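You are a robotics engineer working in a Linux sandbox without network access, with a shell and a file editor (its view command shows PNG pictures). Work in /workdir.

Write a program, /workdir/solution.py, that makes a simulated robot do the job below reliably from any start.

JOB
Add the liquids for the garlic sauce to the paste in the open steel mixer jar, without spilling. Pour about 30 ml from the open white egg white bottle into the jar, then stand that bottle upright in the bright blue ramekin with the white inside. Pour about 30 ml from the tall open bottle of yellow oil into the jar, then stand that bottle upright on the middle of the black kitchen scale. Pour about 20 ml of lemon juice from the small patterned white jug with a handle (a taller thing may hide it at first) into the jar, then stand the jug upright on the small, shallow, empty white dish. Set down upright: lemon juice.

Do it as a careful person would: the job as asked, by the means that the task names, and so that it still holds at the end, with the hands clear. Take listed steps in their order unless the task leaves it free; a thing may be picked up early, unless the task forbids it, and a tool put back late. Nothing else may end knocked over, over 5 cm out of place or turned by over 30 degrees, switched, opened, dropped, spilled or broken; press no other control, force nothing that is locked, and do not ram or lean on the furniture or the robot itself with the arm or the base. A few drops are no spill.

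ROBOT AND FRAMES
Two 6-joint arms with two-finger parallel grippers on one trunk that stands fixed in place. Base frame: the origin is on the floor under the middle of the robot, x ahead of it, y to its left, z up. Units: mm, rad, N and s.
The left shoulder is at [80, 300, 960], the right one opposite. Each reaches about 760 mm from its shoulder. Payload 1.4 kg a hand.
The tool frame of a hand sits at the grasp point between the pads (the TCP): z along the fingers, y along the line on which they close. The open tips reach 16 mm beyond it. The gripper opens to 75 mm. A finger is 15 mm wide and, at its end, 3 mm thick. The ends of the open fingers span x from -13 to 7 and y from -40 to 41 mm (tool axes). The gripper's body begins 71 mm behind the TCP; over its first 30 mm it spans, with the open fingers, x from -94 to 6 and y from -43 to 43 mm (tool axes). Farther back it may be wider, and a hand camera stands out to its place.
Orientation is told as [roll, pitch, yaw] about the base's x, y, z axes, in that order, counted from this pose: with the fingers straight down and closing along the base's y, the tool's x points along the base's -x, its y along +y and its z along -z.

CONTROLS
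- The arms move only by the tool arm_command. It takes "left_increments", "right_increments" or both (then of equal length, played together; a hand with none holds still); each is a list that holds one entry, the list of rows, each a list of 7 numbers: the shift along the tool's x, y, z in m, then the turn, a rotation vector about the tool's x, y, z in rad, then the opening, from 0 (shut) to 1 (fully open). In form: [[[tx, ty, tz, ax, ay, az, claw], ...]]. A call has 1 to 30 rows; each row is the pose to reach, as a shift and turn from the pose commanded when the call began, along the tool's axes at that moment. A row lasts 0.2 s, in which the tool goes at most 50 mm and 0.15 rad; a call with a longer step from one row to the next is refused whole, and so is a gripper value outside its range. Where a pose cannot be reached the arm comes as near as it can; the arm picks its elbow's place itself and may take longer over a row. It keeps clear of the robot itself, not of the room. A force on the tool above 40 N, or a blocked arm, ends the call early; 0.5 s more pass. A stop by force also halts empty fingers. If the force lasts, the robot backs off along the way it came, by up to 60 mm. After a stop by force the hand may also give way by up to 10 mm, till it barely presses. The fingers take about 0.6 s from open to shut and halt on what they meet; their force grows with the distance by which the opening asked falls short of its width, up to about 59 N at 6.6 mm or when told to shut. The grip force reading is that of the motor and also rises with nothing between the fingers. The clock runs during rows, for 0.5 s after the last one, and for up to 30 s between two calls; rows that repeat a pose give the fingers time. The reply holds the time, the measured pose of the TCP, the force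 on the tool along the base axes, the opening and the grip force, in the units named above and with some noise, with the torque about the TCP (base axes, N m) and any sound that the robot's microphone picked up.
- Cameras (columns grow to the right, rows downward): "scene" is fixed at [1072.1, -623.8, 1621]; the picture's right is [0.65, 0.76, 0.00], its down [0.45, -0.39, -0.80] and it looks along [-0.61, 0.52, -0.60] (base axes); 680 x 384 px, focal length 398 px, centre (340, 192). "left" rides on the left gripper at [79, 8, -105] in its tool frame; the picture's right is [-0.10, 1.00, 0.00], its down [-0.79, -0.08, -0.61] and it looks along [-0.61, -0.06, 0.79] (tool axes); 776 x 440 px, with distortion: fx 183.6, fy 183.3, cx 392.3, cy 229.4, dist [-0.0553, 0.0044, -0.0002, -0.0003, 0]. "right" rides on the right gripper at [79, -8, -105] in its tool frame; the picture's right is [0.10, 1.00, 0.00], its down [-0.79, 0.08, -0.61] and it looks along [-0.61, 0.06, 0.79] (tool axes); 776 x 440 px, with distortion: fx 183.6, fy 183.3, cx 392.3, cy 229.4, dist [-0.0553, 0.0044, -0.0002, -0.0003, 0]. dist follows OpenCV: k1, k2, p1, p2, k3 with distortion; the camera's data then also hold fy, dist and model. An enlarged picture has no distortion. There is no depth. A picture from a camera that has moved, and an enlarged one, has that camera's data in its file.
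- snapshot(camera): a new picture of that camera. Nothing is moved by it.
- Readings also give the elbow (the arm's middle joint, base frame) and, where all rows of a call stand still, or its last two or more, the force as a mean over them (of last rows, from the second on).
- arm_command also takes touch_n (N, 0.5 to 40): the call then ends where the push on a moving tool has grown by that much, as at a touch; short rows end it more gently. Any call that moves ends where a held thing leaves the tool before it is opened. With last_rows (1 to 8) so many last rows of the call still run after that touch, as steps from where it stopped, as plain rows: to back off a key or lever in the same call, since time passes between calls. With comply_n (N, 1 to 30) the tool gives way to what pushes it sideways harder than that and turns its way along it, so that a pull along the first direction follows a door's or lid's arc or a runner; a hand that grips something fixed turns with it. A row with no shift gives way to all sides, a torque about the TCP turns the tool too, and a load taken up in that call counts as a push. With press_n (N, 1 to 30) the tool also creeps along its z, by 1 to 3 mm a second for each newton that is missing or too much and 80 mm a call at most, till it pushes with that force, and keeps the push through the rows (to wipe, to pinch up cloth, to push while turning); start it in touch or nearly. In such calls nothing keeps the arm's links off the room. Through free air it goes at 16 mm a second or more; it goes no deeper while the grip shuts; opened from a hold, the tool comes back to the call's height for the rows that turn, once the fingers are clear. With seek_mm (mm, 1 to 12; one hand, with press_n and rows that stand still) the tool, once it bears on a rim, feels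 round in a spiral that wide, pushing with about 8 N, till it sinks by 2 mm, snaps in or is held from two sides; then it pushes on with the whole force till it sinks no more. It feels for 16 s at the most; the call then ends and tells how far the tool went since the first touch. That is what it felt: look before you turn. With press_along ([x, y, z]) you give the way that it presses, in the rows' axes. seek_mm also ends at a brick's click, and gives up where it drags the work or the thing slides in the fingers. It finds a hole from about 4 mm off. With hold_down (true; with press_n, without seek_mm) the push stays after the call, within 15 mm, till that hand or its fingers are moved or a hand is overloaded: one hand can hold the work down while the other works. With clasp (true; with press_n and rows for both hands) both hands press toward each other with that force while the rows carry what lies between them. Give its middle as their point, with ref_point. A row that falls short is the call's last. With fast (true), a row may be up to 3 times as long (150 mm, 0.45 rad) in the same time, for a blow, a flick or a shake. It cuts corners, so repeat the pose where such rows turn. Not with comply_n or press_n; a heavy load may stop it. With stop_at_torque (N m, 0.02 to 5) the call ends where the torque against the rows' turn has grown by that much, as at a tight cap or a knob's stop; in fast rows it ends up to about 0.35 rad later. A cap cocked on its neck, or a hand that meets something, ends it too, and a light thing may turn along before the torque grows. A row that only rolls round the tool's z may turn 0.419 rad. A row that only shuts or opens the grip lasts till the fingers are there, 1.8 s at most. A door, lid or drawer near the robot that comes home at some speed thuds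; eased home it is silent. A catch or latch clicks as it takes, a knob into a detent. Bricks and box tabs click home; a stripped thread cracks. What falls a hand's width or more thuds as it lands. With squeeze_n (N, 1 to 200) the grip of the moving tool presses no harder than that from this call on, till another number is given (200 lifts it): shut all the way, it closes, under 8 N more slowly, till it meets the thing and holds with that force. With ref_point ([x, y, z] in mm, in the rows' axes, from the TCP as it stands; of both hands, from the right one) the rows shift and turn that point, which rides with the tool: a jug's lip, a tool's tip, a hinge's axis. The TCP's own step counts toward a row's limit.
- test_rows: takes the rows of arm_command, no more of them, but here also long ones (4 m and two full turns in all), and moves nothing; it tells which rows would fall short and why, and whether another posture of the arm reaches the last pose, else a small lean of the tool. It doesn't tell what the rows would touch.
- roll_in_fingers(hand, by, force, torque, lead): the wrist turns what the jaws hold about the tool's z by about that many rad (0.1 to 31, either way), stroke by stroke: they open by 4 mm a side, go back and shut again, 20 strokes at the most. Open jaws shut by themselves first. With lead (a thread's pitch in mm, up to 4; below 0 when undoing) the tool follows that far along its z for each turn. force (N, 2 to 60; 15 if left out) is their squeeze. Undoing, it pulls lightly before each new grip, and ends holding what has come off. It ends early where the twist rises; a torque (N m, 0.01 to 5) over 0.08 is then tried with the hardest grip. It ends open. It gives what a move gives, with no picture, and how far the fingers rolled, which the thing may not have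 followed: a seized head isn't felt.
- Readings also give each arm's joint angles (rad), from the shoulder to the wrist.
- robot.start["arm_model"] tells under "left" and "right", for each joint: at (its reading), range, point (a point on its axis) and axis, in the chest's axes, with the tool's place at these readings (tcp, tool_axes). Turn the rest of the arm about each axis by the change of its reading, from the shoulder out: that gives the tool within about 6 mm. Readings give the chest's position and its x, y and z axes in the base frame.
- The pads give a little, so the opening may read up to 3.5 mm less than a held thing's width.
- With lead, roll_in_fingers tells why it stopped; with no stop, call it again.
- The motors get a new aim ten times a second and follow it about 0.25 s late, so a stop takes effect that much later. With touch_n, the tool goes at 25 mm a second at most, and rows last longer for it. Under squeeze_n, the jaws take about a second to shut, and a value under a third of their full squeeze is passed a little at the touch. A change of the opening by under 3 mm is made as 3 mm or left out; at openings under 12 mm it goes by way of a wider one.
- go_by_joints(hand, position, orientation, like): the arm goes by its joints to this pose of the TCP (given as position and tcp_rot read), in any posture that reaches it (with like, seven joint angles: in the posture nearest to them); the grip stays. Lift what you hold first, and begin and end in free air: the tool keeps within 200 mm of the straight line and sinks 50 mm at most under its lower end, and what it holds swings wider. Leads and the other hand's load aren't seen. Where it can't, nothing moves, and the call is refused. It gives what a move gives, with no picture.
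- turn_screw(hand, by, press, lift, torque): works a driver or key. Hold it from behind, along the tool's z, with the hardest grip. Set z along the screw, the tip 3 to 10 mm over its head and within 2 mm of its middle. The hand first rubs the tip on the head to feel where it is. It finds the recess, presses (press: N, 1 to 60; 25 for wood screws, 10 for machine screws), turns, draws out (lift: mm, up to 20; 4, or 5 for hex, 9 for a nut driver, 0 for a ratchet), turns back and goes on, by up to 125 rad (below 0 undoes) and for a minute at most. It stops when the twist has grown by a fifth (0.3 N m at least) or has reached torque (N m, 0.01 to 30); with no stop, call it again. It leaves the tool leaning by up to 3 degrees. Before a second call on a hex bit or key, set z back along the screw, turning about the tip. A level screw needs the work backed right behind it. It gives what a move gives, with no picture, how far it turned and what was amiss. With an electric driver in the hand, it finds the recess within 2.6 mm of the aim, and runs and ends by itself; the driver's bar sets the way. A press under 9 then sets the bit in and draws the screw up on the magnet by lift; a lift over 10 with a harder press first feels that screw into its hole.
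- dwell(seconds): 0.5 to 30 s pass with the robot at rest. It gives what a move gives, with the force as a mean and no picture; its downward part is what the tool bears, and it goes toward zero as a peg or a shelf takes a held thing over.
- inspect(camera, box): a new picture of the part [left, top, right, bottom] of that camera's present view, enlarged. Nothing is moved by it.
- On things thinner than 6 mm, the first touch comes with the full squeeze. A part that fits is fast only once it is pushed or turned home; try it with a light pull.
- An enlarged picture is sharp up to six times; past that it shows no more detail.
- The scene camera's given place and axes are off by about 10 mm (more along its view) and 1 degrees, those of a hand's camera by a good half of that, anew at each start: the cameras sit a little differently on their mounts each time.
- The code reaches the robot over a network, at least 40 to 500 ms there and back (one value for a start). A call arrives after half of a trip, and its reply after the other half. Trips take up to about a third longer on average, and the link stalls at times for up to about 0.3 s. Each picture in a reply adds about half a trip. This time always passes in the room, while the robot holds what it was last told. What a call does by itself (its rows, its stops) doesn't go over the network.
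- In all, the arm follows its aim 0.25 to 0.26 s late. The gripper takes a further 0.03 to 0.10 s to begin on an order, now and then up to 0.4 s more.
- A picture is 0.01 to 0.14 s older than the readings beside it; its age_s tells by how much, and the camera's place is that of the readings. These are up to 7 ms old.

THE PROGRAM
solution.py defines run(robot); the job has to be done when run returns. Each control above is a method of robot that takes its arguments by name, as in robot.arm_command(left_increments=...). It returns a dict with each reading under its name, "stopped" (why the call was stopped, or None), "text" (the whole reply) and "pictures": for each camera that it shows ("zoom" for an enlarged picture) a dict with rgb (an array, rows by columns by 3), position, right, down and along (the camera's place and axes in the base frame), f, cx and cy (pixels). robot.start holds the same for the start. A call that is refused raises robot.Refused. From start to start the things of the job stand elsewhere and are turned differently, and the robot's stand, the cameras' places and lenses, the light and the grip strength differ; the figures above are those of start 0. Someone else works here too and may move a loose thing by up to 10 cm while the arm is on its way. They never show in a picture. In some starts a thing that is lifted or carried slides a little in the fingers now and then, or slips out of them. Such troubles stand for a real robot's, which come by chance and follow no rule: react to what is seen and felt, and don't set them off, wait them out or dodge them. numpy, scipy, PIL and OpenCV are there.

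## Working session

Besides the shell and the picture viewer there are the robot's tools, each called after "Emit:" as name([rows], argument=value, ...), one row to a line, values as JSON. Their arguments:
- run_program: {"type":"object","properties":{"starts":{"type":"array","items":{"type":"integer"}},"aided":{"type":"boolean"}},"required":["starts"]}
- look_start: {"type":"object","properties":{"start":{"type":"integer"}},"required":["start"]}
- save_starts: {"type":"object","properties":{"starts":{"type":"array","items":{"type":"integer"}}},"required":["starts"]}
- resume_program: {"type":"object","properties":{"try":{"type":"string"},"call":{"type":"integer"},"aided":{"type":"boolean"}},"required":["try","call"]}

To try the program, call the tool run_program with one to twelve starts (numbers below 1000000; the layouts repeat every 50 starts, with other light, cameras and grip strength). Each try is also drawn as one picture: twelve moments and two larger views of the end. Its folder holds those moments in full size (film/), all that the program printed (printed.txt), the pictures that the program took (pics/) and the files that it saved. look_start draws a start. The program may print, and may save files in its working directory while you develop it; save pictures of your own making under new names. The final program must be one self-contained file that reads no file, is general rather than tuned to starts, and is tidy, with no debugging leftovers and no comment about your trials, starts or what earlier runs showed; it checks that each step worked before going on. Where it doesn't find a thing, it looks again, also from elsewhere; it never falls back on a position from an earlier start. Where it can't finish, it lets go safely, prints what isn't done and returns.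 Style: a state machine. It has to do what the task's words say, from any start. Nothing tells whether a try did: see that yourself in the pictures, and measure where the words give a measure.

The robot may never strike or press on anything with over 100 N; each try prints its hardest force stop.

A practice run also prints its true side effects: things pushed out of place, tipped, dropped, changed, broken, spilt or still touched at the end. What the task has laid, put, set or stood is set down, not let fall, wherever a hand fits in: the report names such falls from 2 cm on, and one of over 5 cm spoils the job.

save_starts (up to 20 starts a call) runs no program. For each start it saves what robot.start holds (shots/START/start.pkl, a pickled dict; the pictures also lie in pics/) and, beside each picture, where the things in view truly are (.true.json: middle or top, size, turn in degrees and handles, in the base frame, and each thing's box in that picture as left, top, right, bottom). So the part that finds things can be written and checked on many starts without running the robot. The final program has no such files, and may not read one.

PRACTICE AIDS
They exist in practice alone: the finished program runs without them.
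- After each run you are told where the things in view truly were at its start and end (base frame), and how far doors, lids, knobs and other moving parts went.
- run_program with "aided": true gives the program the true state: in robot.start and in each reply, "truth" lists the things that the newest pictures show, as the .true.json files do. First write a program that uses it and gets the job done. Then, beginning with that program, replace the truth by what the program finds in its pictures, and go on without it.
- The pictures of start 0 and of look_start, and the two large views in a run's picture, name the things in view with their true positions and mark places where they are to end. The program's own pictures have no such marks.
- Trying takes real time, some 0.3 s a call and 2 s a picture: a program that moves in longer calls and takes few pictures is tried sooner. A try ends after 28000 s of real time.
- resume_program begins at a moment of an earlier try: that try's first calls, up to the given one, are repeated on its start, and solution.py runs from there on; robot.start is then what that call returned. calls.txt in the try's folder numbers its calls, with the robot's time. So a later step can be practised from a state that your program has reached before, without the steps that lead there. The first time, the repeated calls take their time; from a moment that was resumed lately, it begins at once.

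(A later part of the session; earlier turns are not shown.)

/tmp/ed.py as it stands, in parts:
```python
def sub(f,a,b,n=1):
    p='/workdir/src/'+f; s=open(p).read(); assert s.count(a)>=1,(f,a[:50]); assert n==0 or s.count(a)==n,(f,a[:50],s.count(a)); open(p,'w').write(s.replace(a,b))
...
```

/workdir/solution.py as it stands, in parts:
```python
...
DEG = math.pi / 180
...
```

```bash
cd /workdir; cat src/60_plan.py
```

```text
# ---------------------------------------------------------------- planning

AMPLE = 35.0
STANDOFF = 85.0
OVERSHOOT = 26.0    # how far the open fingers go past the jug to turn its handle away


@dataclass
class Liquid:
    """How much is wanted of a liquid, and how it runs. Amounts are in ml."""

    dose: float
    filling: float      # roughly, in its vessel
    bulk: float         # what its vessel keeps of it, over what the vessel's shape lets expect
    lag: float          # what stands over the lip runs off in about so many seconds
    delay: float        # seconds till the stream answers a tilt
    early: float        # drops may come when it is still this far from the lip
    drip: float         # and they make so many ml/s at first
    faint: float        # a flow under this often shows in no picture
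    width: float        # mm of stream that a picture shows at 1 ml/s
    doubt: float        # the share by which that may be off
    growth: float       # the power of the flow by which it grows
    trust: float        # how far the plain sum of the gauged flow counts beside what the tilts let expect
    smear: float        # the length in mm over which its stream looks the same
    head: float         # what is to stand over the lip while it is poured
    looks: int          # pictures of the stream at each tilt


@dataclass
class Vessel:
    """How a vessel is gripped and poured, and where it ends. Angles are in degrees."""

    label: str
    goal: str
    weight: float       # roughly, in N
    grips: tuple        # height of the grip and dip of the fingers, the best first
    highest_grip: float
    ahead: float        # how far its axis stands beyond the grasp point
    lip: tuple          # radius and height of its rim
    lead: float         # how far the lip goes past the jar's middle
    gap: float          # how high it should stay over the jar's rim where it would hide its own stream
    asides: tuple       # angles between the fingers and the way it tips, the best first
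    crossing: float     # what it costs to tip it toward the arm's own side, where it hides the jar
    dry_tilt: float     # up to here nothing runs out
    steepest: float
    wall: float
    liquid: Liquid


EGG_WHITE = Liquid(30, 160, 0.87, 3.9, 0.2, 12, 0.62, 0.9, 0.37, 0.22, 1.15, 0, 0.9, 11.5, 1)
OIL = Liquid(30, 265, 1.05, 9.9, 0.48, 2.7, 0.42, 0.26, 0.081, 0.1, 1.37, 0.5, 0.45, 16, 5)
LEMON_JUICE = Liquid(20, 60, 0.99, 2.3, 0.22, 4.2, 0.44, 0.3, 0.43, 0.22, 0.45, 0, 0.45, 6.5, 3)
VESSELS = {
    'egg': Vessel('egg white bottle', 'ramekin', 1.8, ((79, 20), (84, 15), (73, 25), (70, 31), (70, 38)), 95, 3,
                  (13, 138), -12, 20, (70, 60, 80, 50, 90), 20, 52, 96, 1.5, EGG_WHITE),
    'oil': Vessel('oil bottle', 'scale', 2.6, ((92, 16), (90, 21), (90, 25), (98, 10), (100, 25)), 130, 3,
                  (12, 218), -12, 20, (80, 70, 90, 60), 25, 62, 96, 1.5, OIL),
    'jug': Vessel('lemon juice jug', 'dish', 1.5, ((65, 23), (64, 28), (67, 20), (64, 35), (64, 43)), 76, 5,
                  (23, 80), 6, 45, (45, 53, 61, 69, 77, 85), 2, 47, 86, 2.5, LEMON_JUICE),
}
# Where a vessel's foot rests on each of the goals, in the goal's frame.
SEATS = {'ramekin': (0, 0, 8), 'scale': (17, 0, 18), 'dish': (0, 0, 8)}


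def raised(T, height):
    return shift(0, 0, height) @ T


def drawn_back(T, distance):
    return T @ shift(0, 0, -distance)


def inward(arm, T):
    return unit((arm_base(arm.hand) - T[:3, 3]) * [1, 1, 0])


def lift_off(arm, T, goal):
    """The poses that lift a thing off the counter, or out of its goal."""
    if np.linalg.norm(T[:2, 3] - goal.pose[:2, 3]) < 45:
        return [raised(T, 50)]
    return [raised(T, 10), shift(35 * Z + 10 * inward(arm, T)) @ T]


class Space:
    """Tells how much room an arm has, with a given thing in its hand, among the things and the other arm."""

    def __init__(self, rig, arm, but=(), held=None, in_hand=None, opening=FULL_OPENING, also=()):
        self.arm, self.held, self.in_hand, self.opening = arm, held, in_hand, opening
        stands = [arm_base(hand) + circle(55, z) for hand in SIDE for z in range(-100, 51, 15)]
        parts = [part for thing in rig.world.others(held, *but) for part in thing.parts()]
        self.obstacles = cKDTree(np.vstack([*stands, *parts, *rig.other(arm).parts(), *also]))
        self.hand = np.vstack(hand_parts(arm.hand, opening))
        self.load = apply(in_hand, np.vstack(held.shape.parts)[::2]) if held else np.zeros((0, 3))

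    def distance(self, points):
        return self.obstacles.query(points, distance_upper_bound=AMPLE + 45)[0].min(-1)

    def room(self, poses):
        """The least gap at each pose, up to AMPLE; below 0 where the arm can't take the pose."""
        q, spare = self.arm.joints(poses)
        if spare.min() < -0.03:
            return np.minimum(spare * 100, -1)
        links = self.arm.calibration.chain(self.arm.hand, q)[1]
        forearm = np.linspace(links[:, 1], links[:, 2], 8, axis=1)
        hand = apply(poses, self.hand)
        gaps = [self.distance(np.concatenate([hand, apply(poses, self.load)], 1)), hand[..., 2].min(1) - COUNTER + 12,
                self.distance(np.concatenate([forearm, links[:, 3:]], 1)) - 38, 16 + spare * 200]
        return np.minimum(np.min(gaps, 0), AMPLE)

    def room_along(self, poses):
        return self.room(densely(poses)).min()

    def route(self, start, goal):
        """The poses to go through: straight if there is room, else rising and drawing in on the way."""
        def aside(T, rise, draw):
            return shift(Z * max(0, rise - T[2, 3]) + draw * inward(self.arm, T)) @ T

        ends = self.room(np.array([start, goal]))
        options = [] if self.held else [[start, *self.arm.swing_to(self.arm.joints(goal)[0])]]
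        for rise in 0, *np.arange(min(start[2, 3], goal[2, 3]) + 50, 1330, 50):
            for draw_start, draw_goal in (0, 0), (90, 0), (0, 90), (90, 90):
                options.append([start, aside(start, rise, 0), aside(start, rise, draw_start),
                                aside(goal, rise, draw_goal), aside(goal, rise, 0), goal])
                options.append([start, aside(start, rise, draw_start), aside(goal, rise, draw_goal), goal])
        options.sort(key=lambda poses: np.linalg.norm(np.diff(np.array(poses)[:, :3, 3], axis=0), axis=1).sum())
        best = -np.inf, None
        for poses in options:
            path = densely(poses)
            apart = [np.linalg.norm(path[:, :3, 3] - T[:3, 3], axis=1) for T in (start, goal)]
            wanted = np.minimum(np.minimum(*(room - 3 + 0.08 * far for room, far in zip(ends, apart))), 25)
            room = self.room(path)
            if (room >= wanted).all() and room.min() > 0:
                return poses[1:]
            best = max(best, (room.min() + 0.1 * (room - wanted).min(), poses), key=lambda pair: pair[0])
        return best[1][1:] if best[0] > 9 else self.detour(start, goal, np.clip(ends.min() - 2, 1, 9))

    def detour(self, start, goal, least):
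        """Grow ways from both ends through poses picked at random, till two of them meet."""
        dice, trees = np.random.default_rng(0), ([[start]], [[goal]])
        for _ in range(900):
            via = nudged(dice.choice(between(start, goal)), dice.uniform([-160, -140, 0, 0, 0, -0.7], [30, 140, 160, 0, 0, 0.7]))
            if self.room(via[None])[0] > least + 4:
                for tree in trees:
                    ways = sorted(tree, key=lambda way: 40 * len(way) + np.linalg.norm(difference(way[-1], via) * MM_PER_STEP))
                    tree += itertools.islice((way + [via] for way in ways[:3] if self.room_along([way[-1], via]) > least), 1)
                if all(tree[-1][-1] is via for tree in trees):
                    return trees[0][-1][1:] + trees[1][-1][-2::-1]
        return None


class Pour:
    """One way to tip a held vessel over the jar: toward a bearing, over the place of its rim that lies at spin."""

    def __init__(self, space, jar, bearing, spin, nearer, gap):
        self.space, self.jar, self.vessel = space, jar, VESSELS[space.held.name]
        self.bearing, self.spin, self.nearer, self.gap = bearing, spin, nearer, gap
        self.lip = polar(self.vessel.lip[0], spin, self.vessel.lip[1])

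    def tools(self, tilts):
        """The tool's poses at these tilts: the lip comes over the jar before anything can run, as low as clears its rim."""
        space, rim, tilts = self.space, self.jar.pose[:3, 3] + Z * self.jar.shape.height, np.asarray(tilts, float)
        short = self.nearer + 130 * np.maximum(1 - tilts / self.vessel.dry_tilt, 0)
        lip = rim + polar(self.vessel.lead, self.bearing) + short[:, None] * inward(space.arm, self.jar.pose)
        axes = rot(Z, self.bearing) @ rot(Y, tilts * DEG) @ rot(Z, -self.spin)
        T = pose(axes, lip - axes @ self.lip) @ inv(space.in_hand)
        points = apply(T, np.vstack([space.hand, space.load])) - rim
        beyond = np.clip(np.hypot(points[..., 0], points[..., 1]) - self.jar.shape.radius - 18, 0, 70)
        T[:, 2, 3] += (self.gap - points[..., 2] - beyond).max(1)
        return T

    def tool(self, tilt):
        return self.tools([tilt])[0]

    def stream_gap(self, hand):
        """How far the falling liquid passes from a tree of points on the hand."""
        fall = np.arange(0, 120, 3.0)[:, None]
        axes = rot(Y, np.linspace(self.vessel.steepest - 24, self.vessel.steepest - 6, 3) * DEG) @ rot(Z, -self.spin)
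        stream = np.vstack([throw * np.sqrt(fall) * X - fall * Z for throw in (0, 2.5)]) @ axes + self.lip
        return hand.query(apply(self.space.in_hand, stream.reshape(-1, 3)))[0].min()

    def parts(self, tilt):
        """Points on the arm and the vessel at this tilt."""
        arm, T = self.space.arm, self.tool(tilt)
        vessel = [apply(T @ self.space.in_hand, part) for part in self.space.held.shape.parts]
        return arm.calibration.arm_parts(arm.hand, arm.joints(T)[0], 60) + vessel

    def lip_at(self, T):
        return apply(T @ self.space.in_hand, self.lip)


def looking_from(arm, eye, target):
    """The tool's pose at which its camera is at eye and has the target in the clear, under the fingers."""
    sight = unit(target - eye)
    axes = heading(azimuth(sight), math.asin(-sight[2]) + 3 * DEG)
    return pose(axes, eye - axes @ arm.calibration.mount[arm.hand][:3, 3])


def watching_pose(rig, arm, pour, tried):
    """Where the free hand sees most of the stream against the jar's inside, away from the poses already tried."""
    vessel, rim = pour.vessel, pour.jar.pose[:3, 3] + Z * pour.jar.shape.height
    swept = [part for tilt in np.linspace(vessel.dry_tilt, vessel.steepest - 4, 5) for part in pour.parts(tilt)]
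    space = Space(rig, arm, also=swept + pour.parts(0) + pour.parts(vessel.dry_tilt / 2))
    in_the_way = cKDTree(np.vstack(swept + [part for thing in rig.world.others(pour.space.held, pour.jar) for part in thing.parts()]))
    stream = np.r_[pour.lip_at(pour.tool(vessel.steepest - 14))[:2], rim[2]] + np.arange(-64, 45, 4)[:, None] * Z
    homeward = azimuth(arm_base(arm.hand) - rim)
    best = -np.inf, None
    for swing, rise, distance in itertools.product(np.arange(-50, 51, 10) * DEG, np.array([18, 26, 34, 42]) * DEG, (300, 360, 420)):
        eye = rim + distance * polar(math.cos(rise), homeward + swing, math.sin(rise))
        T, rays = looking_from(arm, eye, rim), unit(eye - stream)
        in_mouth = np.linalg.norm(stream + rays * (rim[2] - stream[:, 2:]) / rays[:, 2:] - rim, axis=1) < 60
        sight_lines = stream[:, None] + rays[:, None] * np.arange(-60, 260, 8)[:, None]
        seen = 4 * np.count_nonzero(in_mouth & (in_the_way.query(sight_lines, distance_upper_bound=20)[0].min(1) > 19))
        room = space.room(T[None])[0]
        cost = 0.02 * distance + 4 * abs(swing) + sum(12 for other in tried if np.linalg.norm(other[:3, 3] - T[:3, 3]) < 90)
        best = max(best, (room - 40 * (room < 18) + 0.7 * min(seen, 48) - cost, T), key=lambda pair: pair[0])
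    return best[1]


def handle_bearing(thing):
    return azimuth(-thing.pose[:3, 0])


def best_pour(space, jar):
    """The best way to pour and its merit."""
    vessel, hand = VESSELS[space.held.name], space.arm.hand
    tilts = np.r_[0, vessel.dry_tilt / 2, np.linspace(vessel.dry_tilt, vessel.steepest, 5)]
    fingers = cKDTree(np.vstack(hand_parts(hand, space.opening, 4)))
    ahead = azimuth(inv(space.in_hand)[:3, 2])
    outward = azimuth(jar.pose[:3, 3] - arm_base(hand))
    options = []
    for side, aside in itertools.product((1, -1), vessel.asides):
        spin = ahead + side * aside * DEG
        if not space.held.shape.tubes or abs(wrap(spin - math.pi)) > 50 * DEG:
            wetting = 0.6 * max(0, 18 - Pour(space, jar, 0, spin, 0, 0).stream_gap(fingers)) + 0.2 * abs(aside - vessel.asides[0])
            crossing = side * SIDE[hand] > 0
            wanted_gap = vessel.gap if crossing or aside > 65 else 20
            for swing, nearer, gap in itertools.product(np.arange(-45, 46, 15) * DEG, (0, 15, 26, 36, 44), (20, 14, 33, 45)):
                cost = wetting + 4 * abs(swing) + vessel.crossing * crossing + 0.003 * nearer ** 2 + 0.2 * abs(gap - wanted_gap)
                options.append((cost, Pour(space, jar, outward + side * (math.pi / 2 + swing), spin, nearer, gap)))
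    best = -np.inf, None
    for cost, pour in sorted(options, key=lambda option: option[0]):
        if 20 - cost > best[0] and space.arm.joints(pour.tool(vessel.dry_tilt))[1] > 0:
            poses = pour.tools(tilts)
            room, load = space.room(poses).min(), apply(poses, space.load) - jar.pose[:3, 3]
            behind = np.max(load[..., 0] - 60, where=load[..., 2] < jar.shape.height + 45, initial=0)
            best = max(best, (min(room, 20) - cost - 0.08 * behind - 30 * (room < 8), pour), key=lambda pair: pair[0])
    return best


def seat_of(goal):
    return apply(goal.pose, SEATS[goal.name])


def best_placing(rig, arm, thing, in_hand, goal):
    """The best pose of the vessel on its goal and its merit."""
    carrying = Space(rig, arm, (goal,), thing, in_hand, 60)
    leaving = Space(rig, arm, (thing, goal))
    seat = seat_of(goal)
    outward = azimuth(seat - arm_base(arm.hand))
    best = -np.inf, None
    for swing in sorted(np.arange(-80, 81, 10) * DEG, key=abs):
        if AMPLE - 8 * abs(swing) > best[0]:
            stand = pose(rot(Z, outward + swing - azimuth(inv(in_hand)[:3, 2])), seat)
            T = stand @ inv(in_hand)
            room = min(carrying.room_along([raised(T, 80), T]), leaving.room_along([T, drawn_back(T, 65)]))
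            best = max(best, (room - 8 * abs(swing), stand), key=lambda pair: pair[0])
    return best


def pushed_handle(thing, bearing, overshoot):
    """The jug's pose once the open fingers have gone this far past it, and by what angle they have turned its handle."""
    off = wrap(handle_bearing(thing) - bearing)
    push = abs(off) - (58 - 0.6 * overshoot) * DEG
    if not thing.shape.tubes or push < 0 or abs(off) > 160 * DEG:
        return thing.pose, 0.0
    return shift(rot(Z, bearing) @ [8 * push, 12 * push * np.sign(off), 0]) @ thing.pose @ pose(rot(Z, -np.sign(off) * push)), push


def best_grip(rig, arm, thing, errand):
    """The best grip for what is left of the errand with a vessel, as (merit, bearing, height, dip)."""
    vessel, things = VESSELS[thing.name], rig.world.things
    space = Space(rig, arm, (thing,))
    outward = azimuth(thing.pose[:3, 3] - arm_base(arm.hand))
    options = []
    for rank, (height, dip) in enumerate(vessel.grips):
        for swing in np.arange(-70, 71, 5) * DEG:
            T = grip_pose(thing, outward + swing, height, dip)
            turned, push = pushed_handle(thing, outward + swing, OVERSHOOT / 2)
            path = [drawn_back(T, STANDOFF), T, shift(turned[:3, 3] - thing.pose[:3, 3]) @ T, *lift_off(arm, T, things[vessel.goal])]
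            room = min(space.room_along(path), 24)
            cost = 6 * abs(swing) + 9 * push + 50 * (push > 75 * DEG) + 30 * (room < 6)
            options.append((room - cost, rank, (outward + swing, height, dip), inv(T) @ pose(turned[:3, :3], thing.pose[:3, 3])))
    best = -np.inf, 0.0, 0.0, 0.0
    for rank in range(len(vessel.grips)):
        merit, _, grip, in_hand = max((option for option in options if option[1] == rank), key=lambda option: option[0])
        if merit - rank > best[0]:
            carrying = Space(rig, arm, (), thing, in_hand, 2 * thing.shape.radius_at(grip[1]))
            pouring = best_pour(carrying, things['jar'])[0] if 'pour' in errand else 20
            placing = best_placing(rig, arm, thing, in_hand, things[vessel.goal])[0]
            best = max(best, (merit - rank + pouring - 20 + min(placing - 20, 0), *grip))
    return best


def grip_pose(thing, bearing, height, dip):
    return pose(heading(bearing, dip * DEG), thing.pose[:3, 3] + polar(-VESSELS[thing.name].ahead, bearing, height))
```

```bash
cd /workdir/dev; cat t_jugopt.py; cat t_plan.py; cat script.py; cat weigh.py
```

```text
from t_plan import *
for n in eval(sys.argv[1]):
    g=rig_of(n); T=g.world.things
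    if any(t.pose is None for t in T.values()): print(n,'incomplete',[t.name for t in T.values() if t.pose is None]); continue
    for k in('egg','oil'): T[k].pose=pose(p=seat_of(T[VESSELS[k].goal]))
    a=g.arms['right']; th=T['jug']; v=VESSELS['jug']
    m,b,h,d=best_grip(g,a,th,('pour','place')); off=wrap(handle_bearing(th)-b)/DEG
    print(n,'merit %.0f b %.0f h %d d %d off %.0f'%(m,b/DEG,h,d,off),flush=True)
    if abs(off)>104 and abs(off)<165 and len(sys.argv)>2:
        sp=Space(g,a,(th,)); out=azimuth(th.pose[:3,3]-arm_base('right'))
        for h,d in v.grips:
            s=''
            for sw in np.arange(-70,71,5)*DEG:
                G=grip_pose(th,out+sw,h,d); tu,push=pushed_handle(th,out+sw,13)
                room=sp.room_along([drawn_back(G,85),G,shift(tu[:3,3]-th.pose[:3,3])@G,*lift_off(a,G,T['dish'])])
                if room>0: s+=' %.0f:%.0f'%(wrap(handle_bearing(th)-out-sw)/DEG,room)
            print('     ',h,d,s)
from util import *
import sys
class Fake:
    def __init__(s,start): s.start=start
def rig_of(n):
    s,tr=load_shot(n); g=Rig(Fake(s))
    for k,th in g.world.things.items():
        if NAMES[k] in tr: th.pose=true_pose(tr,k)
    for h,a in g.arms.items(): a.q=np.array(LOOKOUTS[0])
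    o=true_pose(tr,'scale')[:3,3]-[480,-350,0]
    cyl=lambda x,y,r0,r1,h: np.vstack([circle(r0+(r1-r0)*z/h,z) for z in np.linspace(0,h,2+h//8)]+[circle(r,h) for r in np.arange(4,r1,8)])+o+[x,y,0]
    g.extra={k:cKDTree(v) for k,v in dict(mixer=cyl(750,150,105,90,196),cap=cyl(450,350,18,18,16),lid=cyl(490,600,85,50,110),salt=cyl(650,-515,30,30,42),rack=block((-134,134),(-144,144),(0,102))@rot(Z,-120*DEG).T+o+[892,-268,0]).items()}
    return g
def near(g,sp,poses,tag):
    P=densely(poses); pts=apply(P,np.vstack([sp.hand,sp.load])).reshape(-1,3)
    return ''.join(f' [{tag} {k} {d:.0f}]' for k,t in g.extra.items() for d in [t.query(pts,distance_upper_bound=40)[0].min()] if d<22)
if __name__=='__main__':
  for n in eval(sys.argv[1]):
    g=rig_of(n); T=g.world.things
    if any(t.pose is None for t in T.values()): print(n,'incomplete',[t.name for t in T.values() if t.pose is None]); continue
    line=[]
    for k,v in VESSELS.items():
        t0=time.time(); a=g.arms['left' if k=='egg' else 'right']; w=g.other(a); th=T[k]
        m,b,h,d=best_grip(g,a,th,('pour','place')); G=grip_pose(th,b,h,d); gp,cost=pushed_handle(th,b,13); ih=inv(G)@pose(gp[:3,:3],th.pose[:3,3]); op=2*th.shape.radius_at(h)
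        way=[drawn_back(G,85),G,shift(polar(7*cost,b))@G,*lift_off(a,G,T[v.goal])]; s0=Space(g,a,(th,))
        room=s0.room_along(way); r=[Space(g,a).route(a.tool,way[0])]; txt=near(g,s0,[a.tool,*(r[0] or []),*way],'grasp')
        a.q=a.joints(lift_off(a,G,T[v.goal])[1])[0]; out=azimuth(th.pose[:3,3]-arm_base(a.hand)); th.pose=a.tool@ih
        sp=Space(g,a,(),th,ih,op); pm,p=best_pour(sp,T['jar']); lm,st=best_placing(g,a,th,ih,T[v.goal])
        if p is None: line.append(k+' NO POUR'); continue
        W=watching_pose(g,w,p,[]); r.append(Space(g,w).route(w.tool,W)); txt+=near(g,Space(g,w),[w.tool,*(r[1] or [W])],'watch'); w.q=w.joints(W)[0]; sp=Space(g,a,(),th,ih,op)
        P=p.tools(np.linspace(0,v.steepest,9)); r+=[sp.route(a.tool,P[0]),sp.route(P[0],raised(st@inv(ih),70))]
        txt+=near(g,sp,[a.tool,*(r[2] or []),*P],'pour')+near(g,sp,[P[0],*(r[3] or []),st@inv(ih)],'place')
        gap=p.stream_gap(cKDTree(np.vstack(hand_parts(a.hand,op,4))))
        line.append(f"{k} sw{(b-out)/DEG:.0f} d{d} r{room:.0f} a{wrap(p.spin-azimuth(inv(ih)[:3,2]))/DEG:.0f} n{p.nearer} g{p.gap} s{gap:.0f} pm{pm:.0f} lm{lm:.0f} {watching_pose.last}"+''.join(f' NO{i}' for i,x in enumerate(r) if x is None)+txt)
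        th.pose=st; a.q=a.joints(drawn_back(st@inv(ih),70))[0]
    print(n,' | '.join(line),flush=True)
from expt import *
class Script(Traced):
    steps=[]   # (vessel, goal, pour)
    def next_step(self):
        self.errands={k:[] for k in VESSELS}
        if not self.steps: self.troubles.append(('est',self.estimates)); return None
        k,goal,pour=self.steps.pop(0); VESSELS[k].goal=goal; self.errands[k]=['pour']*pour+['place']
        return self.choose
    def survey(self):
        n=super().survey(); self.estimates=[]; self.next_step(); return n
    look_over=lambda self: Expt.look_over(self)
    def release(self):
        n=super().release(); k=self.thing.name
        if self.errand: return n
        if self.goal.name=='scale':
            read_scale(self,f'w{self.weighings}'); self.weighings+=1
            self.estimates.append((k,round(self.poured[k],1))); self.poured[k]=0.0
        return self.next_step()
"""Weigh the three vessels at the start of a start, or (resumed) at the end of a try."""
from expt import *
import re,glob
class Weigh(Traced):
    steps=[]; earlier=None
    def add_spot(self,name,xy):
        t=Thing('dish'); t.name=name; t.pose=standing([xy[0],xy[1],0]); t.parts=lambda:[apply(t.pose,circle(8,0))]; self.things[name]=t; SEATS[name]=(0,0,0)
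    def sight(self,thing,*a,**k):
        return None if thing.name.startswith('spot') else super().sight(thing,*a,**k)
    def look_over(self): pass
    def is_seated(self,view): self.sight(self.thing,view,IN_FINGERS); return True
    def middle_spot(self):
        edge=self.things['scale'].pose[0,3]-115; pts=cKDTree(np.vstack([p for t in self.world.others() if t.name!='egg' for p in t.parts()])[:,:2])
        C=np.array([(x,y) for x in np.arange(edge+25,edge+110,10) for y in np.arange(40,170,10)])
        return C[np.argmax(np.minimum(pts.query(C)[0],95)-0.15*C[:,1])]
    def next_step(self):
        self.errands={k:[] for k in VESSELS}
        if not self.steps: return None
        k,goal=self.steps.pop(0); VESSELS[k].goal=goal; self.errands[k]=['place']
        return self.choose
    def survey(self):
        if self.earlier is None:
            n=super().survey()
            if n!=self.choose:
                for k,t in self.things.items():
                    if t.pose is None: t.pose=true_pose(self.L.truth,k)
            pickle.dump(dict(errors=self.world.calibration.errors,poses={k:t.pose for k,t in self.things.items()},truth=dict(self.L.truth)),open(f'/workdir/cache/w_{self.number}.dat','wb'))
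            self.add_spot('spot',self.middle_spot())
            self.steps=[('egg','spot'),('egg','scale'),('egg','spot'),('oil','scale'),('oil','dish'),('jug','scale')]
        else:
            A=self.earlier; self.world.calibration.errors=A['errors']; self.first_view.pose=self.world.calibration.camera(self.first_view)
            off=A['poses']['jar'][:3,3]-true_pose(A['truth'],'jar')[:3,3]
            for k,t in self.things.items(): t.pose=shift(off)@true_pose({**A['truth'],**self.L.truth},k)
            for arm in self.rig.arms.values(): self.rig.stay(arm)
            self.add_spot('spot',self.middle_spot()); self.add_spot('spot_oil',A['poses']['oil'][:2,3]); 
            self.arm=self.rig.arms['right']; read_scale(self,'w_oil')
            self.add_spot('spot_jug',A['poses']['jug'][:2,3])
            self.steps=[('oil','spot_jug'),('jug','scale'),('jug','dish'),('egg','spot'),('egg','scale')]
        return self.next_step()
    def release(self):
        n=super().release()
        if self.goal.name=='scale': read_scale(self,'w_'+self.thing.name)
        return self.next_step()
class Resumed:
    def __init__(s,robot):
        s.robot=robot; s.Refused=robot.Refused; P={c:robot.snapshot(camera=c) for c in('scene','left','right')}
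        s.start=dict(robot.start,pictures={c:p['pictures'][c] for c,p in P.items()},truth=[t for p in P.values() for t in p.get('truth') or []])
    def __getattr__(s,n): return getattr(s.robot,n)
def weigh(robot):
    Weigh.number=int(re.search(r'start(\d+)',os.getcwd()).group(1))
    if robot.start['t']>5:
        Weigh.earlier=pickle.load(open(f'/workdir/cache/w_{Weigh.number}.dat','rb')); robot=Resumed(robot)
    main(robot,Weigh)
```

```bash
cd /workdir; cat src/80_job.py
```

```text
# ---------------------------------------------------------------- the job

# The postures from which either hand looks over the counter; it rests in the first lookout.
RISEN = (-0.04, -0.14, 1.51, 1.39, 1.56, -0.04)
LOOKOUTS = [(-0.28, -0.04, 1.12, 1.43, 1.28, -0.40), (0.28, -0.59, 2.05, 0.37, 1.59, -1.48), (0.61, 0.33, 0.58, 1.45, 2.13, 0.49)]
OUTPOSTS = [(-0.17, 0.36, 1.11, 0.46, 1.13, -1.42), (0.28, 0.16, 1.45, 0.23, 1.62, 1.56), (-0.24, 0.62, 0.9, 0.28, 0.34, -1.76)]
SEARCH_ORDER = ('jar', 'oil', 'egg', 'ramekin', 'scale', 'dish', 'jug')
PATIENCE = 14       # mishaps before the job is given up


def surroundings(middle, radius):
    return middle + np.vstack([circle(radius, z, radius) for z in (0, 150)])


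def upright(T):
    return pose(rot(Z, azimuth(T[:3, 0])), T[:3, 3])


class Job:
    """A state machine: each state is a method that returns the next one. A state that fails leads to recover."""

    def __init__(self, robot):
        self.rig = Rig(robot)
        self.world, self.things = self.rig.world, self.rig.world.things
        self.first_view = self.rig.view(robot.start['pictures']['scene'], 'scene')
        self.errands = {name: ['pour', 'place'] for name in VESSELS}
        self.poured = dict.fromkeys(VESSELS, 0.0)
        self.mishaps, self.tilt, self.watched_from = 0, 0.0, []
        self.arm = self.rig.arms['left']
        self.thing = self.vessel = self.goal = None
        self.grip = self.origin = self.first_seen = self.stand = None
        self.way = self.watch = self.dose = None
        self.looks, self.look_time = 0, 0.0
        self.note = self.world.note  # dev

    def run(self):
        state = self.survey
        while state:
            self.enter(state)  # dev
            try:
                state = state()
            except Exception as trouble:    # whatever it is, a vessel must not stay tipped
                self.trace()  # dev
                print('%s: %s' % (state.__name__.replace('_', ' '), trouble))
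                self.mishaps += 1
                state = self.recover if self.mishaps < PATIENCE + 5 else None
        undone = ['%s the %s' % (step, VESSELS[name].label) for name, errand in self.errands.items() for step in errand]
        print('Not done: ' + ', '.join(undone) if undone else 'All three liquids are poured and their vessels stand in place.')

    def enter(self, state):  # dev
        pass  # dev

    def trace(self):  # dev
        pass  # dev

    def record(self, *what):  # dev
        pass  # dev

    @property
    def errand(self):
        return self.errands[self.thing.name]

    @property
    def wanted(self):
        return self.vessel.liquid.dose - self.poured[self.thing.name]

    @property
    def play(self):
        """How far the held vessel may be off in the fingers. The jug's outline does not tell its lean."""
        return IN_FINGERS * np.repeat([1, 0.2 if self.thing.shape.tubes else 1], 3)

    # ------------------------------------------------------------ looking

    def scene_view(self, middle, radius=170):
        self.first_view.pose = self.world.calibration.camera(self.first_view)
        return self.rig.enlarged(self.first_view, self.first_view.pixels(surroundings(middle, radius)))

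    def scene_views(self):
        return [self.scene_view(np.array([560, y, COUNTER])) for y in (230, 0, -230)]

    def hand_views(self, arm, y):
        """A wide picture from a hand, and an enlarged one of the counter about this y."""
        wide = self.rig.picture(arm.hand)
        self.world.calibration.take_bearings(wide)
        worktop = WORKTOP[12:-12:6, ::6].reshape(-1, 3)
        ahead = worktop[(np.abs(worktop[:, 1] - y) < 190) & wide.shows(worktop)]
        if not len(ahead):
            return [wide]
        middle = np.clip(np.median(wide.pixels(ahead), 0), [190, 108], wide.size - [191, 109])
        return [wide, self.rig.enlarged(wide, middle + [[-190, -108], [190, 108]])]

    def views_of(self, thing):
        return [self.scene_view(thing.pose[:3, 3])] + [self.rig.picture(hand) for hand in SIDE]

    def look_over(self):
        """Bring the places of the things that are still to be used up to date."""
        views = self.scene_views() + [self.rig.picture(hand) for hand in SIDE]
        finished = [self.things[name] for done, errand in self.errands.items() if not errand for name in (done, VESSELS[done].goal)]
        for thing in self.world.others(self.arm.held, *finished):
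            self.world.stays(thing, views)

    def sight(self, thing, view=None, spread=NEARBY):
        """Take a standing thing's place from the working hand's camera. Fails if it has gone."""
        match = self.world.spot(thing, view or self.rig.picture(self.arm.hand), spread)
        self.note('sight', thing.name, match.score, match.seen, difference(match.pose, thing.pose) / [1, 1, 1, DEG, DEG, DEG])
        if match.score > SURE and match.seen > 0.25:
            thing.pose = upright(match.pose)
            return match
        before = thing.pose
        if not self.world.stays(thing, self.views_of(thing)):
            if thing.pose is before:
                thing.pose = None
            raise Failed('the %s is not where it was' % thing.name)
        return None

    def sight_held(self, view=None):
        """Follow a slide of the vessel in the fingers, by what has changed in their camera since it was gripped."""
        arm, thing, view = self.arm, self.thing, view or self.rig.picture(self.arm.hand)
        self.world.screen([view], thing)
        expected, downhill = arm.tool @ self.first_seen, unit(arm.tool[2, 1] * arm.tool[:3, 1] - Z)
        still = fit(view, thing.shape, expected, 0.1 * IN_FINGERS, 4)
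        slid = max((fit(view, thing.shape, shift(slide * downhill) @ expected, self.play, 14) for slide in range(0, 66, 13)),
                   key=lambda match: match.score * match.seen)
        self.note('held', still.score, slid.score, slid.seen, difference(slid.pose, expected) / [1, 1, 1, DEG, DEG, DEG], arm.weight, arm.width)
        if slid.seen > 0.5 and slid.score > max(0.28, still.score + 0.12):
            thing.pose = slid.pose @ inv(expected) @ thing.pose
            self.first_seen, arm.in_hand = inv(arm.tool) @ slid.pose, inv(arm.tool) @ thing.pose
            self.note('SLID', inv(arm.in_hand)[:3, 3])

    def watch_from(self, wide, close=None):
        """Train the camera of a wide view on the jar, as it shows there or in a closer view."""
        jar = self.things['jar']
        match = self.world.spot(jar, close or wide)
        if match.score < SURE:
            self.sight(jar)
        watch = Watch(self.rig, self.way, wide, match.pose if match.score > LIKELY else jar.pose)
        self.note('watch', wide.camera, watch.rows, match.score, match.seen, difference(match.pose, jar.pose) / [1, 1, 1, DEG, DEG, DEG])
        return watch

    def hold_is_safe(self):
        tool = inv(self.arm.in_hand)
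        return tool[2, 3] < self.vessel.highest_grip and np.hypot(*tool[:2, 3]) < 19

    def check_hold(self, view=None):
        self.sight_held(view)
        if not self.hold_is_safe():
            raise Failed('the %s has slid in the fingers' % self.vessel.label)

    def is_seated(self, view):
        """Whether the vessel stands upright on the middle of its goal, or None if this view finds no fault but is unclear."""
        self.thing.pose = self.stand
        match = self.sight(self.thing, view, IN_FINGERS)
        self.sight(self.goal, view)
        off = self.thing.pose[:3, 3] - seat_of(self.goal)
        self.note('seated', off, lean(match.pose) / DEG if match else None)
        if np.hypot(*off[:2]) > 16 or off[2] > 12:
            return False
        return match and lean(match.pose) < 9 * DEG

    # ------------------------------------------------------------ moving

    def space(self, arm, *but):
        return Space(self.rig, arm, but, arm.held, arm.in_hand, arm.width)

    def travel(self, arm, goal, toward=None):
        """Go round what stands in the way; near the end, look now and then whether the thing ahead is still there."""
        space = self.space(arm)
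        if space.room(arm.tool[None])[0] < 4:
            steps = [shift(up * Z + draw * inward(arm, arm.tool)) @ arm.tool for up, draw in ((30, 0), (20, 25), (0, 35))]
            self.rig.move(arm, [max(steps, key=lambda T: space.room(T[None])[0])], SLOW)
        route = space.route(arm.tool, goal)
        if route is None:
            raise Failed('no free way for the %s hand' % arm.hand)
        path = densely([arm.tool, *route])
        left = np.cumsum(np.linalg.norm(np.diff(path[::-1, :3, 3], axis=0), axis=1))[::-1]
        stops = [np.count_nonzero(left > rest) for rest in (180, 80) if toward and left[0] > rest + 40]
        for k, leg in enumerate(np.split(path[1:], stops)):
            if k:
                self.sight(toward)
            self.rig.move(arm, list(leg), SLOW if arm.held else BRISK)

    def rest(self, arm):
        if np.abs(arm.q - LOOKOUTS[0]).max() > 0.1:
            self.travel(arm, self.world.calibration.tool(arm.hand, LOOKOUTS[0]))

    def tip(self, tilt):
        start, self.tilt = min(self.tilt, lean(self.thing.pose) / DEG), max(tilt, self.tilt)
        self.rig.move(self.arm, self.way.tools(np.linspace(start, tilt, 2 + int(abs(tilt - start) / 12))[1:]))
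        self.tilt = tilt

    def tip_by(self, step, pace):
        poses, self.tilt = self.way.tools([self.tilt, self.tilt + step]), self.tilt + step
        self.rig.nudge(self.arm, *poses, pace)

    def lower(self, rim):
        """Stand the held vessel down, past a rim of this height, and take its weight off the arm."""
        rig, arm = self.rig, self.arm
        T = self.stand @ inv(arm.in_hand)
        rig.settle(arm, raised(T, rim + 6))
        rig.move(arm, [raised(T, 6)], SLOW)
        if arm.tool[2, 3] < T[2, 3] + 16:
            rig.settle(arm, raised(T, 6))
            self.note('over', difference(arm.tool, T) / [1, 1, 1, DEG, DEG, DEG])
            rig.move(arm, [T], SLOW)
            arm.bias = np.zeros(6)
            rig.move(arm, [raised(T, -3)], SLOW, 0.0)
        self.note('down', difference(arm.tool, T) / [1, 1, 1, DEG, DEG, DEG], arm.bias / DEG)
        if arm.tool[2, 3] > T[2, 3] + 11:
            arm.bias = np.zeros(6)
            rig.move(arm, [raised(arm.tool, 20)], SLOW, self.vessel.weight)
            raise Failed('the %s did not come down' % self.vessel.label)

    def let_go(self):
        """Open the fingers and draw them away from the vessel."""
        arm = self.arm
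        arm.held, arm.weight, arm.bias = None, 0.0, np.zeros(6)
        self.rig.grip(arm, FULL_OPENING)
        space, T = self.space(arm, self.thing), arm.tool
        ways = [drawn_back(T, 70), raised(drawn_back(T, 60), 25), raised(drawn_back(T, 45), 45)]
        self.rig.move(arm, [max(ways, key=lambda way: min(space.room(between(T, way)[4:]).min(), 10))], STEADY)

    # ------------------------------------------------------------ states: finding

    def survey(self):
        """Look over the counter from both hands, calibrate, and find the things."""
        arms, calibration = self.rig.arms.values(), self.world.calibration
        self.rig.move_all({arm: [raised(arm.tool, max(0, 990 - arm.tool[2, 3])), forward(arm.hand, RISEN)] for arm in arms})
        calibration.take_bearings(self.first_view)
        views = [self.first_view]
        for k, posture in enumerate(LOOKOUTS):
            self.rig.move_all({arm: arm.swing_to(posture) for arm in arms})
            views += [view for arm in arms for view in self.hand_views(arm, 130 * SIDE[arm.hand])]
            views += self.scene_views() if k == 0 else []
        self.rig.move_all({arm: arm.swing_to(LOOKOUTS[0]) for arm in arms})
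        calibration.adjust(views, [])
        for name in SEARCH_ORDER:
            if self.world.find(self.things[name], views, blur=2 if len(self.world.others()) < 3 else 1):
                calibration.adjust(views, self.world.others())
        for thing in self.world.others():
            self.world.refine(thing, views)
        calibration.adjust(views, self.world.others())
        return self.choose if len(self.world.others()) == len(self.things) else self.search

    def search(self):
        """Look from elsewhere for the things whose place is not known."""
        views = self.scene_views()
        for posture, arm in itertools.product(OUTPOSTS + LOOKOUTS, self.rig.arms.values()):
            missing = [self.things[name] for name in SEARCH_ORDER if self.things[name].pose is None]
            T = self.world.calibration.tool(arm.hand, posture)
            if missing and not arm.held and self.space(arm).room(T[None])[0] > 15:
                self.travel(arm, T)
                views = views[:3] + views[3:][-6:] + self.hand_views(arm, 180 * SIDE[arm.hand])
                self.rest(arm)
                for thing in missing:
                    if self.world.find(thing, views, least=0.45):
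                        self.world.refine(thing, views)
        if self.lacking():
            self.mishaps += PATIENCE // 3
            raise Failed('not found: ' + ', '.join(self.lacking()))
        return self.choose

    def lacking(self):
        """The things that the next errand needs and whose place is not known."""
        needed = next(([name, VESSELS[name].goal, 'jar'] for name, errand in self.errands.items() if errand), [])
        return [name for name in needed if self.things[name].pose is None]

    def choose(self):
        """Go on with the vessel in hand, or take up the next errand."""
        name = next((name for name, errand in self.errands.items() if errand), None)
        if name is None or self.mishaps > PATIENCE:
            return self.put_back if self.arm.held else self.withdraw
        self.thing, self.vessel, self.goal = self.things[name], VESSELS[name], self.things[VESSELS[name].goal]
        if self.lacking():
            return self.search
        if self.arm.held:
            return self.carry_to_jar if 'pour' in self.errand else self.carry_to_goal
        return self.approach

    # ------------------------------------------------------------ states: picking up

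    def approach(self):
        rig, thing = self.rig, self.thing
        for arm in rig.arms.values():
            self.rest(arm)
        self.look_over()
        side = thing.pose[1, 3] + self.goal.pose[1, 3]
        best = -np.inf, None, None
        for arm in sorted(rig.arms.values(), key=lambda arm: -side * SIDE[arm.hand]):
            if best[0] < -25:
                merit, *grip = best_grip(rig, arm, thing, self.errand)
                best = max(best, (merit, arm, grip), key=lambda option: option[0])
        if best[1] is None:
            raise Failed('no way to grip the %s' % self.vessel.label)
        _, self.arm, self.grip = best
        self.note('grip', best[0], self.arm.hand, self.grip[0] / DEG, *self.grip[1:])
        self.travel(self.arm, drawn_back(grip_pose(thing, *self.grip), STANDOFF), thing)
        return self.reach_in

    def reach_in(self):
        """Bring the open fingers round the vessel. They turn the jug's handle out of their way as they go."""
        rig, arm, thing, bearing = self.rig, self.arm, self.thing, self.grip[0]
        self.sight(thing)
        rig.settle(arm, drawn_back(grip_pose(thing, *self.grip), 58), 3)
        self.sight(thing)
        T, space = grip_pose(thing, *self.grip), self.space(arm, thing)
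        overshoot = next((far for far in np.arange(OVERSHOOT, 5, -6) if space.room((shift(polar(far, bearing)) @ T)[None])[0] > 5), 0)
        turned, push = pushed_handle(thing, bearing, overshoot)
        rig.move(arm, [T, shift(polar(overshoot, bearing)) @ T, T] if push else [T], SLOW)
        thing.pose = turned
        self.sight(thing)
        rig.settle(arm, grip_pose(thing, *self.grip))
        return self.close

    def close(self):
        rig, arm, thing = self.rig, self.arm, self.thing
        rig.grip(arm, 0)
        self.note('closed', arm.width)
        if abs(arm.width - 2 * thing.shape.radius_at(self.grip[1])) > 4.5:
            raise Failed('the fingers did not close on the body of the %s' % self.vessel.label)
        view = rig.picture(arm.hand)
        self.sight(thing, view)
        self.origin, arm.in_hand = thing.pose, inv(arm.tool) @ thing.pose
        arm.in_hand[1, 3] = 0
        arm.held, thing.pose = thing, arm.tool @ arm.in_hand
        match = self.world.spot(thing, view, self.play, 14)
        self.note('first', match.score, match.seen, difference(match.pose, thing.pose) / [1, 1, 1, DEG, DEG, DEG])
        self.first_seen = inv(arm.tool) @ match.pose if match.score > LIKELY else arm.in_hand
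        return self.lift

    def lift(self):
        self.rig.move(self.arm, lift_off(self.arm, self.arm.tool, self.goal), SLOW, self.vessel.weight)
        self.check_hold()
        return self.choose

    # ------------------------------------------------------------ states: pouring

    def carry_to_jar(self):
        rig, arm, watcher, jar = self.rig, self.arm, self.rig.other(self.arm), self.things['jar']
        self.rest(watcher)
        self.look_over()
        merit, self.way = best_pour(self.space(arm), jar)
        if merit < -45:
            self.mishaps += 1
            print('The %s has to be gripped anew to be poured.' % self.vessel.label)
            return self.put_back
        self.note('pour', merit, self.way.bearing / DEG, self.way.nearer, self.way.gap, 'aside', wrap(self.way.spin - azimuth(inv(arm.in_hand)[:3, 2])) / DEG)
        self.travel(arm, self.way.tool(0), jar)
        self.watched_from.append(watching_pose(rig, watcher, self.way, self.watched_from))
        self.travel(watcher, self.watched_from[-1])
        view = rig.picture(arm.hand)
        self.check_hold(view)
        self.sight(jar, view)
        return self.tip_over

    def tip_over(self):
        """Bring the lip over the jar, short of the tilt at which anything runs, and get the watching camera ready."""
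        rig, arm, way, vessel = self.rig, self.arm, self.way, self.vessel
        way.space = self.space(arm)
        self.tip(vessel.dry_tilt)
        self.check_hold()
        way.space = self.space(arm)
        self.tip(vessel.dry_tilt + 3)
        self.watch = self.watch_from(rig.picture(rig.other(arm).hand))
        self.by_hand = self.watch  # dev
        if self.watch.rows < 60:
            from_afar = self.watch_from(self.first_view, self.scene_view(self.things['jar'].pose[:3, 3]))
            self.watch = max(self.watch, from_afar, key=lambda watch: watch.rows)
        self.dose = Dose(self.thing.shape, vessel, rig.time, lean(self.thing.pose) / DEG)
        self.record('ready')  # dev
        return self.pour

    def pour(self):
        """Tip a little further, so that the stream begins or keeps running."""
        rig, dose, liquid = self.rig, self.dose, self.vessel.liquid
        before = dose.history[-1][1]
        step = dose.tilt_for(min(liquid.head, self.wanted - dose.amount + liquid.lag)) - before
        self.tip_by(np.clip(step, 0, 3), CREEP)
        dose.history += [(rig.began + 0.25, before), (rig.time - 0.2, lean(self.thing.pose) / DEG)]
        self.looks, self.look_time = 0, min(rig.pause / (self.looks + 0.6), 1.4)
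        return self.measure

    def measure(self):
        """Measure the stream, several times at each tilt once it runs, and stop in time for what is still to come."""
        dose, liquid = self.dose, self.vessel.liquid
        width, age = self.watch.width()
        self.looks += 1
        dose.run_until(self.rig.time + (self.looks - 0.4) * self.look_time - age)
        if width is not None:
            dose.see(width)
        elif dose.amount < 4:
            raise Failed('the stream would be hidden')
        self.record('shot', width)  # dev
        spare = dose.time_to(self.wanted) - (self.look_time + 0.45 + liquid.delay)
        if spare < self.look_time or self.tilt >= self.vessel.steepest:
            time.sleep(np.clip(spare, 0, 2))
            return self.tip_back
        running = dose.mean(dose.flow) > 0.15 and self.looks < min(liquid.looks, 2.5 / self.look_time)
        ending = spare < 1.6 * self.look_time + 0.9 and self.looks < 12
        return self.measure if running or ending else self.pour

    def tip_back(self):
        """Cut the stream off, let the last drops fall into the jar, and come upright."""
        rig, dose, name = self.rig, self.dose, self.thing.name
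        if dose:
            self.dose = None
            self.tip_by(-10, BRISK)
            dose.history += [(rig.began + 0.25, dose.history[-1][1]), (rig.time - 0.2, lean(self.thing.pose) / DEG)]
            dose.run_until(rig.time + 1)
            self.poured[name] += dose.amount
            self.record('back')  # dev
            rig.grip(self.arm, 0)
        self.tip(0)
        self.note('poured', self.poured[name])
        if self.poured[name] > 0.85 * self.vessel.liquid.dose:
            self.errand.remove('pour')
            self.watched_from.clear()
            return self.choose
        raise Failed('only about %.0f ml have run from the %s' % (self.poured[name], self.vessel.label))

    # ------------------------------------------------------------ states: setting down

    def carry_to_goal(self):
        rig, arm, goal = self.rig, self.arm, self.goal
        self.rest(rig.other(arm))
        self.look_over()
        self.sight_held()
        self.stand = best_placing(rig, arm, self.thing, arm.in_hand, goal)[1]
        over = raised(self.stand, goal.shape.height + 14) @ inv(arm.in_hand)
        backs = [shift(polar(-back, azimuth(over[:3, 2]))) @ over for back in (65, 40)]
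        short = next((T for T in backs if self.space(arm).room_along([T, over]) > 10), over)
        self.travel(arm, short, goal)
        if short is not over:
            self.sight(goal)
            rig.move(arm, [shift(seat_of(goal) - self.stand[:3, 3]) @ over], SLOW)
        return self.set_down

    def set_down(self):
        view = self.rig.picture(self.arm.hand)
        self.sight_held(view)
        self.sight(self.goal, view)
        # The foot swings outward as its weight comes off the soft wrist.
        self.stand = pose(self.stand[:3, :3], seat_of(self.goal) - polar(4, azimuth(self.arm.tool[:3, 2])))
        self.lower(self.goal.shape.height - SEATS[self.goal.name][2])
        return self.release

    def release(self):
        """Let go, and see that the vessel stands upright on its goal. The scene camera settles a doubt."""
        self.thing.pose = self.stand
        self.let_go()
        if self.is_seated(self.rig.picture(self.arm.hand)) is False and not self.is_seated(self.scene_view(self.stand[:3, 3])):
            raise Failed('the %s does not stand well on the %s' % (self.vessel.label, self.goal.name))
        if 'pour' not in self.errand:
            self.errand.remove('place')
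        return self.choose

    def put_back(self):
        """Stand the held vessel down for the time being: where it was taken from if it is still there, else on its goal."""
        arm = self.arm
        self.stand = pose(upright(self.thing.pose)[:3, :3], self.origin[:3, 3])
        if np.linalg.norm(self.thing.pose[:2, 3] - self.origin[:2, 3]) > 45:
            if self.goal.pose is not None:
                return self.carry_to_goal
            self.stand = self.origin
            self.travel(arm, raised(self.stand, 25) @ inv(arm.in_hand))
        self.lower(0)
        self.thing.pose = self.stand
        self.let_go()
        return self.choose

    # ------------------------------------------------------------ states: mishaps and the end

    def recover(self):
        """Get the vessel upright, or the empty hand clear, before anything is tried again."""
        arm, thing = self.arm, self.thing
        if not self.world.others():
            return self.survey if self.mishaps < 3 else None
        if arm.held and arm.width < thing.shape.radius:
            over_goal = self.goal.pose is not None and np.linalg.norm(thing.place[:2] - self.goal.place[:2]) < 40
            thing.pose = raised(standing(thing.place), over_goal * SEATS[self.goal.name][2])
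            self.tilt, self.dose = 0.0, None
            self.let_go()
        elif arm.held:
            if self.tilt:
                return self.tip_back
            self.sight_held()
            return self.choose if self.hold_is_safe() else self.put_back
        elif thing and (thing.pose is None or np.linalg.norm(arm.tool[:2, 3] - thing.pose[:2, 3]) < 50):
            self.let_go()
        self.look_over()
        return self.choose

    def withdraw(self):
        for arm in self.rig.arms.values():
            self.rest(arm)


def run(robot):
    Job(robot).run()
```

```bash
cd /workdir/dev; ls ../shots | tr '\n' ' '; (time python3 t_jugopt.py "range(0,20)" > /tmp/a0.txt) 2>&1 | grep real & (python3 t_jugopt.py "range(20,40)" > /tmp/a1.txt 2>&1); wait; cat /tmp/a0.txt /tmp/a1.txt
```

```text
0 1 10 11 12 13 14 15 16 17 18 19 2 20 21 22 23 24 25 26 27 28 29 3 34 35 36 37 38 39 4 5 6 7 8 9 real	0m27.430s
0 merit -15 b -2 h 64 d 28 off -88
1 merit 7 b 1 h 64 d 28 off -85
2 merit 3 b -1 h 65 d 23 off -89
3 merit 3 b -1 h 64 d 28 off -87
4 merit -4 b -16 h 64 d 35 off -74
5 merit 7 b -4 h 65 d 23 off -87
6 merit -6 b -16 h 64 d 28 off 97
7 merit 1 b 5 h 65 d 23 off 82
8 merit 2 b 5 h 65 d 23 off 79
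9 merit 8 b -24 h 64 d 28 off -73
10 merit -21 b -30 h 65 d 23 off 111
11 merit -10 b 2 h 65 d 23 off 97
12 merit -8 b 3 h 64 d 28 off 12
13 merit -7 b 3 h 64 d 28 off -93
14 merit 6 b -16 h 65 d 23 off -74
15 merit 1 b 6 h 64 d 28 off -89
16 merit -8 b -27 h 65 d 23 off -63
17 merit -7 b 4 h 65 d 23 off 110
18 merit 4 b -36 h 64 d 35 off -54
19 merit 11 b 6 h 65 d 23 off -20
20 merit -8 b -4 h 65 d 23 off 87
21 merit 20 b 6 h 65 d 23 off 176
22 merit -1 b -1 h 64 d 28 off 165
23 merit 6 b -41 h 65 d 23 off -41
24 merit 3 b -22 h 64 d 28 off -73
25 merit -12 b -32 h 67 d 20 off -58
26 merit -8 b -15 h 64 d 28 off 107
27 merit -6 b 9 h 65 d 23 off 74
28 merit -21 b 7 h 65 d 23 off 82
29 merit 8 b -38 h 65 d 23 off -45
Traceback (most recent call last):
  File "/workdir/dev/t_jugopt.py", line 3, in <module>
    g=rig_of(n); T=g.world.things
  File "/workdir/dev/t_plan.py", line 6, in rig_of
    s,tr=load_shot(n); g=Rig(Fake(s))
         ~~~~~~~~~^^^
  File "/workdir/dev/data.py", line 21, in load_shot
    s=pickle.load(open(f'/workdir/shots/{n}/start.pkl','rb')); truth={}
                  ~~~~^^^^^^^^^^^^^^^^^^^^^^^^^^^^^^^^^^^^^^
FileNotFoundError: [Errno 2] No such file or directory: '/workdir/shots/30/start.pkl'
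```

```bash
cd /workdir/dev; python3 - <<'E'
from ed import *
sub('60_plan.py','cost = 6 * abs(swing) + 9 * push + 50 * (push > 75 * DEG) + 30 * (room < 6)','cost = 6 * abs(swing) + 9 * push + 70 * np.clip(push - 52 * DEG, 0, 0.7) + 50 * (push > 75 * DEG) + 30 * (room < 6)')
E
python3 build.py; python3 t_jugopt.py "list(range(0,20))" > /tmp/b0.txt 2>&1 & python3 t_jugopt.py "list(range(20,30))+list(range(34,40))" v > /tmp/b1.txt 2>&1; wait; cat /tmp/b0.txt /tmp/b1.txt > /tmp/b.txt; cat /tmp/a0.txt /tmp/a1.txt > /tmp/a.txt;  diff /tmp/a.txt /tmp/b.txt; cmp ../solution.py ../final_v2.py
```

```text
11c11
< 10 merit -21 b -30 h 65 d 23 off 111
---
> 10 merit -31 b -25 h 65 d 23 off 106
18c18
< 17 merit -7 b 4 h 65 d 23 off 110
---
> 17 merit -14 b 9 h 64 d 35 off 105
23a24,28
>       65 23  -170:3 -175:6 180:8 175:8 170:10 165:18 160:24 155:22 150:9 145:2 140:2 135:2
>       64 28  -170:3 -175:2 180:9 175:18 170:23 165:29 160:34 155:26 150:14 145:6 140:4 135:4
>       67 20  -170:2 -175:4 180:2 175:2 170:4 165:12 160:18 155:18 150:6 145:3 140:2 135:1
>       64 35  -175:4 180:9 175:18 170:27 165:34 160:35 155:33 150:25 145:21 140:22 135:12
>       64 43  170:20 165:34 155:23 150:35 145:35 140:29 135:12 130:2 125:2 120:1
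27c32
< 26 merit -8 b -15 h 64 d 28 off 107
---
> 26 merit -8 b -10 h 64 d 28 off 102
31,40c36,41
< Traceback (most recent call last):
<   File "/workdir/dev/t_jugopt.py", line 3, in <module>
<     g=rig_of(n); T=g.world.things
<   File "/workdir/dev/t_plan.py", line 6, in rig_of
<     s,tr=load_shot(n); g=Rig(Fake(s))
<          ~~~~~~~~~^^^
<   File "/workdir/dev/data.py", line 21, in load_shot
<     s=pickle.load(open(f'/workdir/shots/{n}/start.pkl','rb')); truth={}
<                   ~~~~^^^^^^^^^^^^^^^^^^^^^^^^^^^^^^^^^^^^^^
< FileNotFoundError: [Errno 2] No such file or directory: '/workdir/shots/30/start.pkl'
---
> 34 merit -2 b 10 h 64 d 28 off 78
> 35 merit 12 b 5 h 65 d 23 off 3
> 36 merit 0 b 5 h 64 d 28 off 64
> 37 merit -3 b -6 h 64 d 28 off -84
> 38 merit -3 b -4 h 64 d 35 off -99
> 39 merit -13 b 5 h 64 d 43 off 99
```

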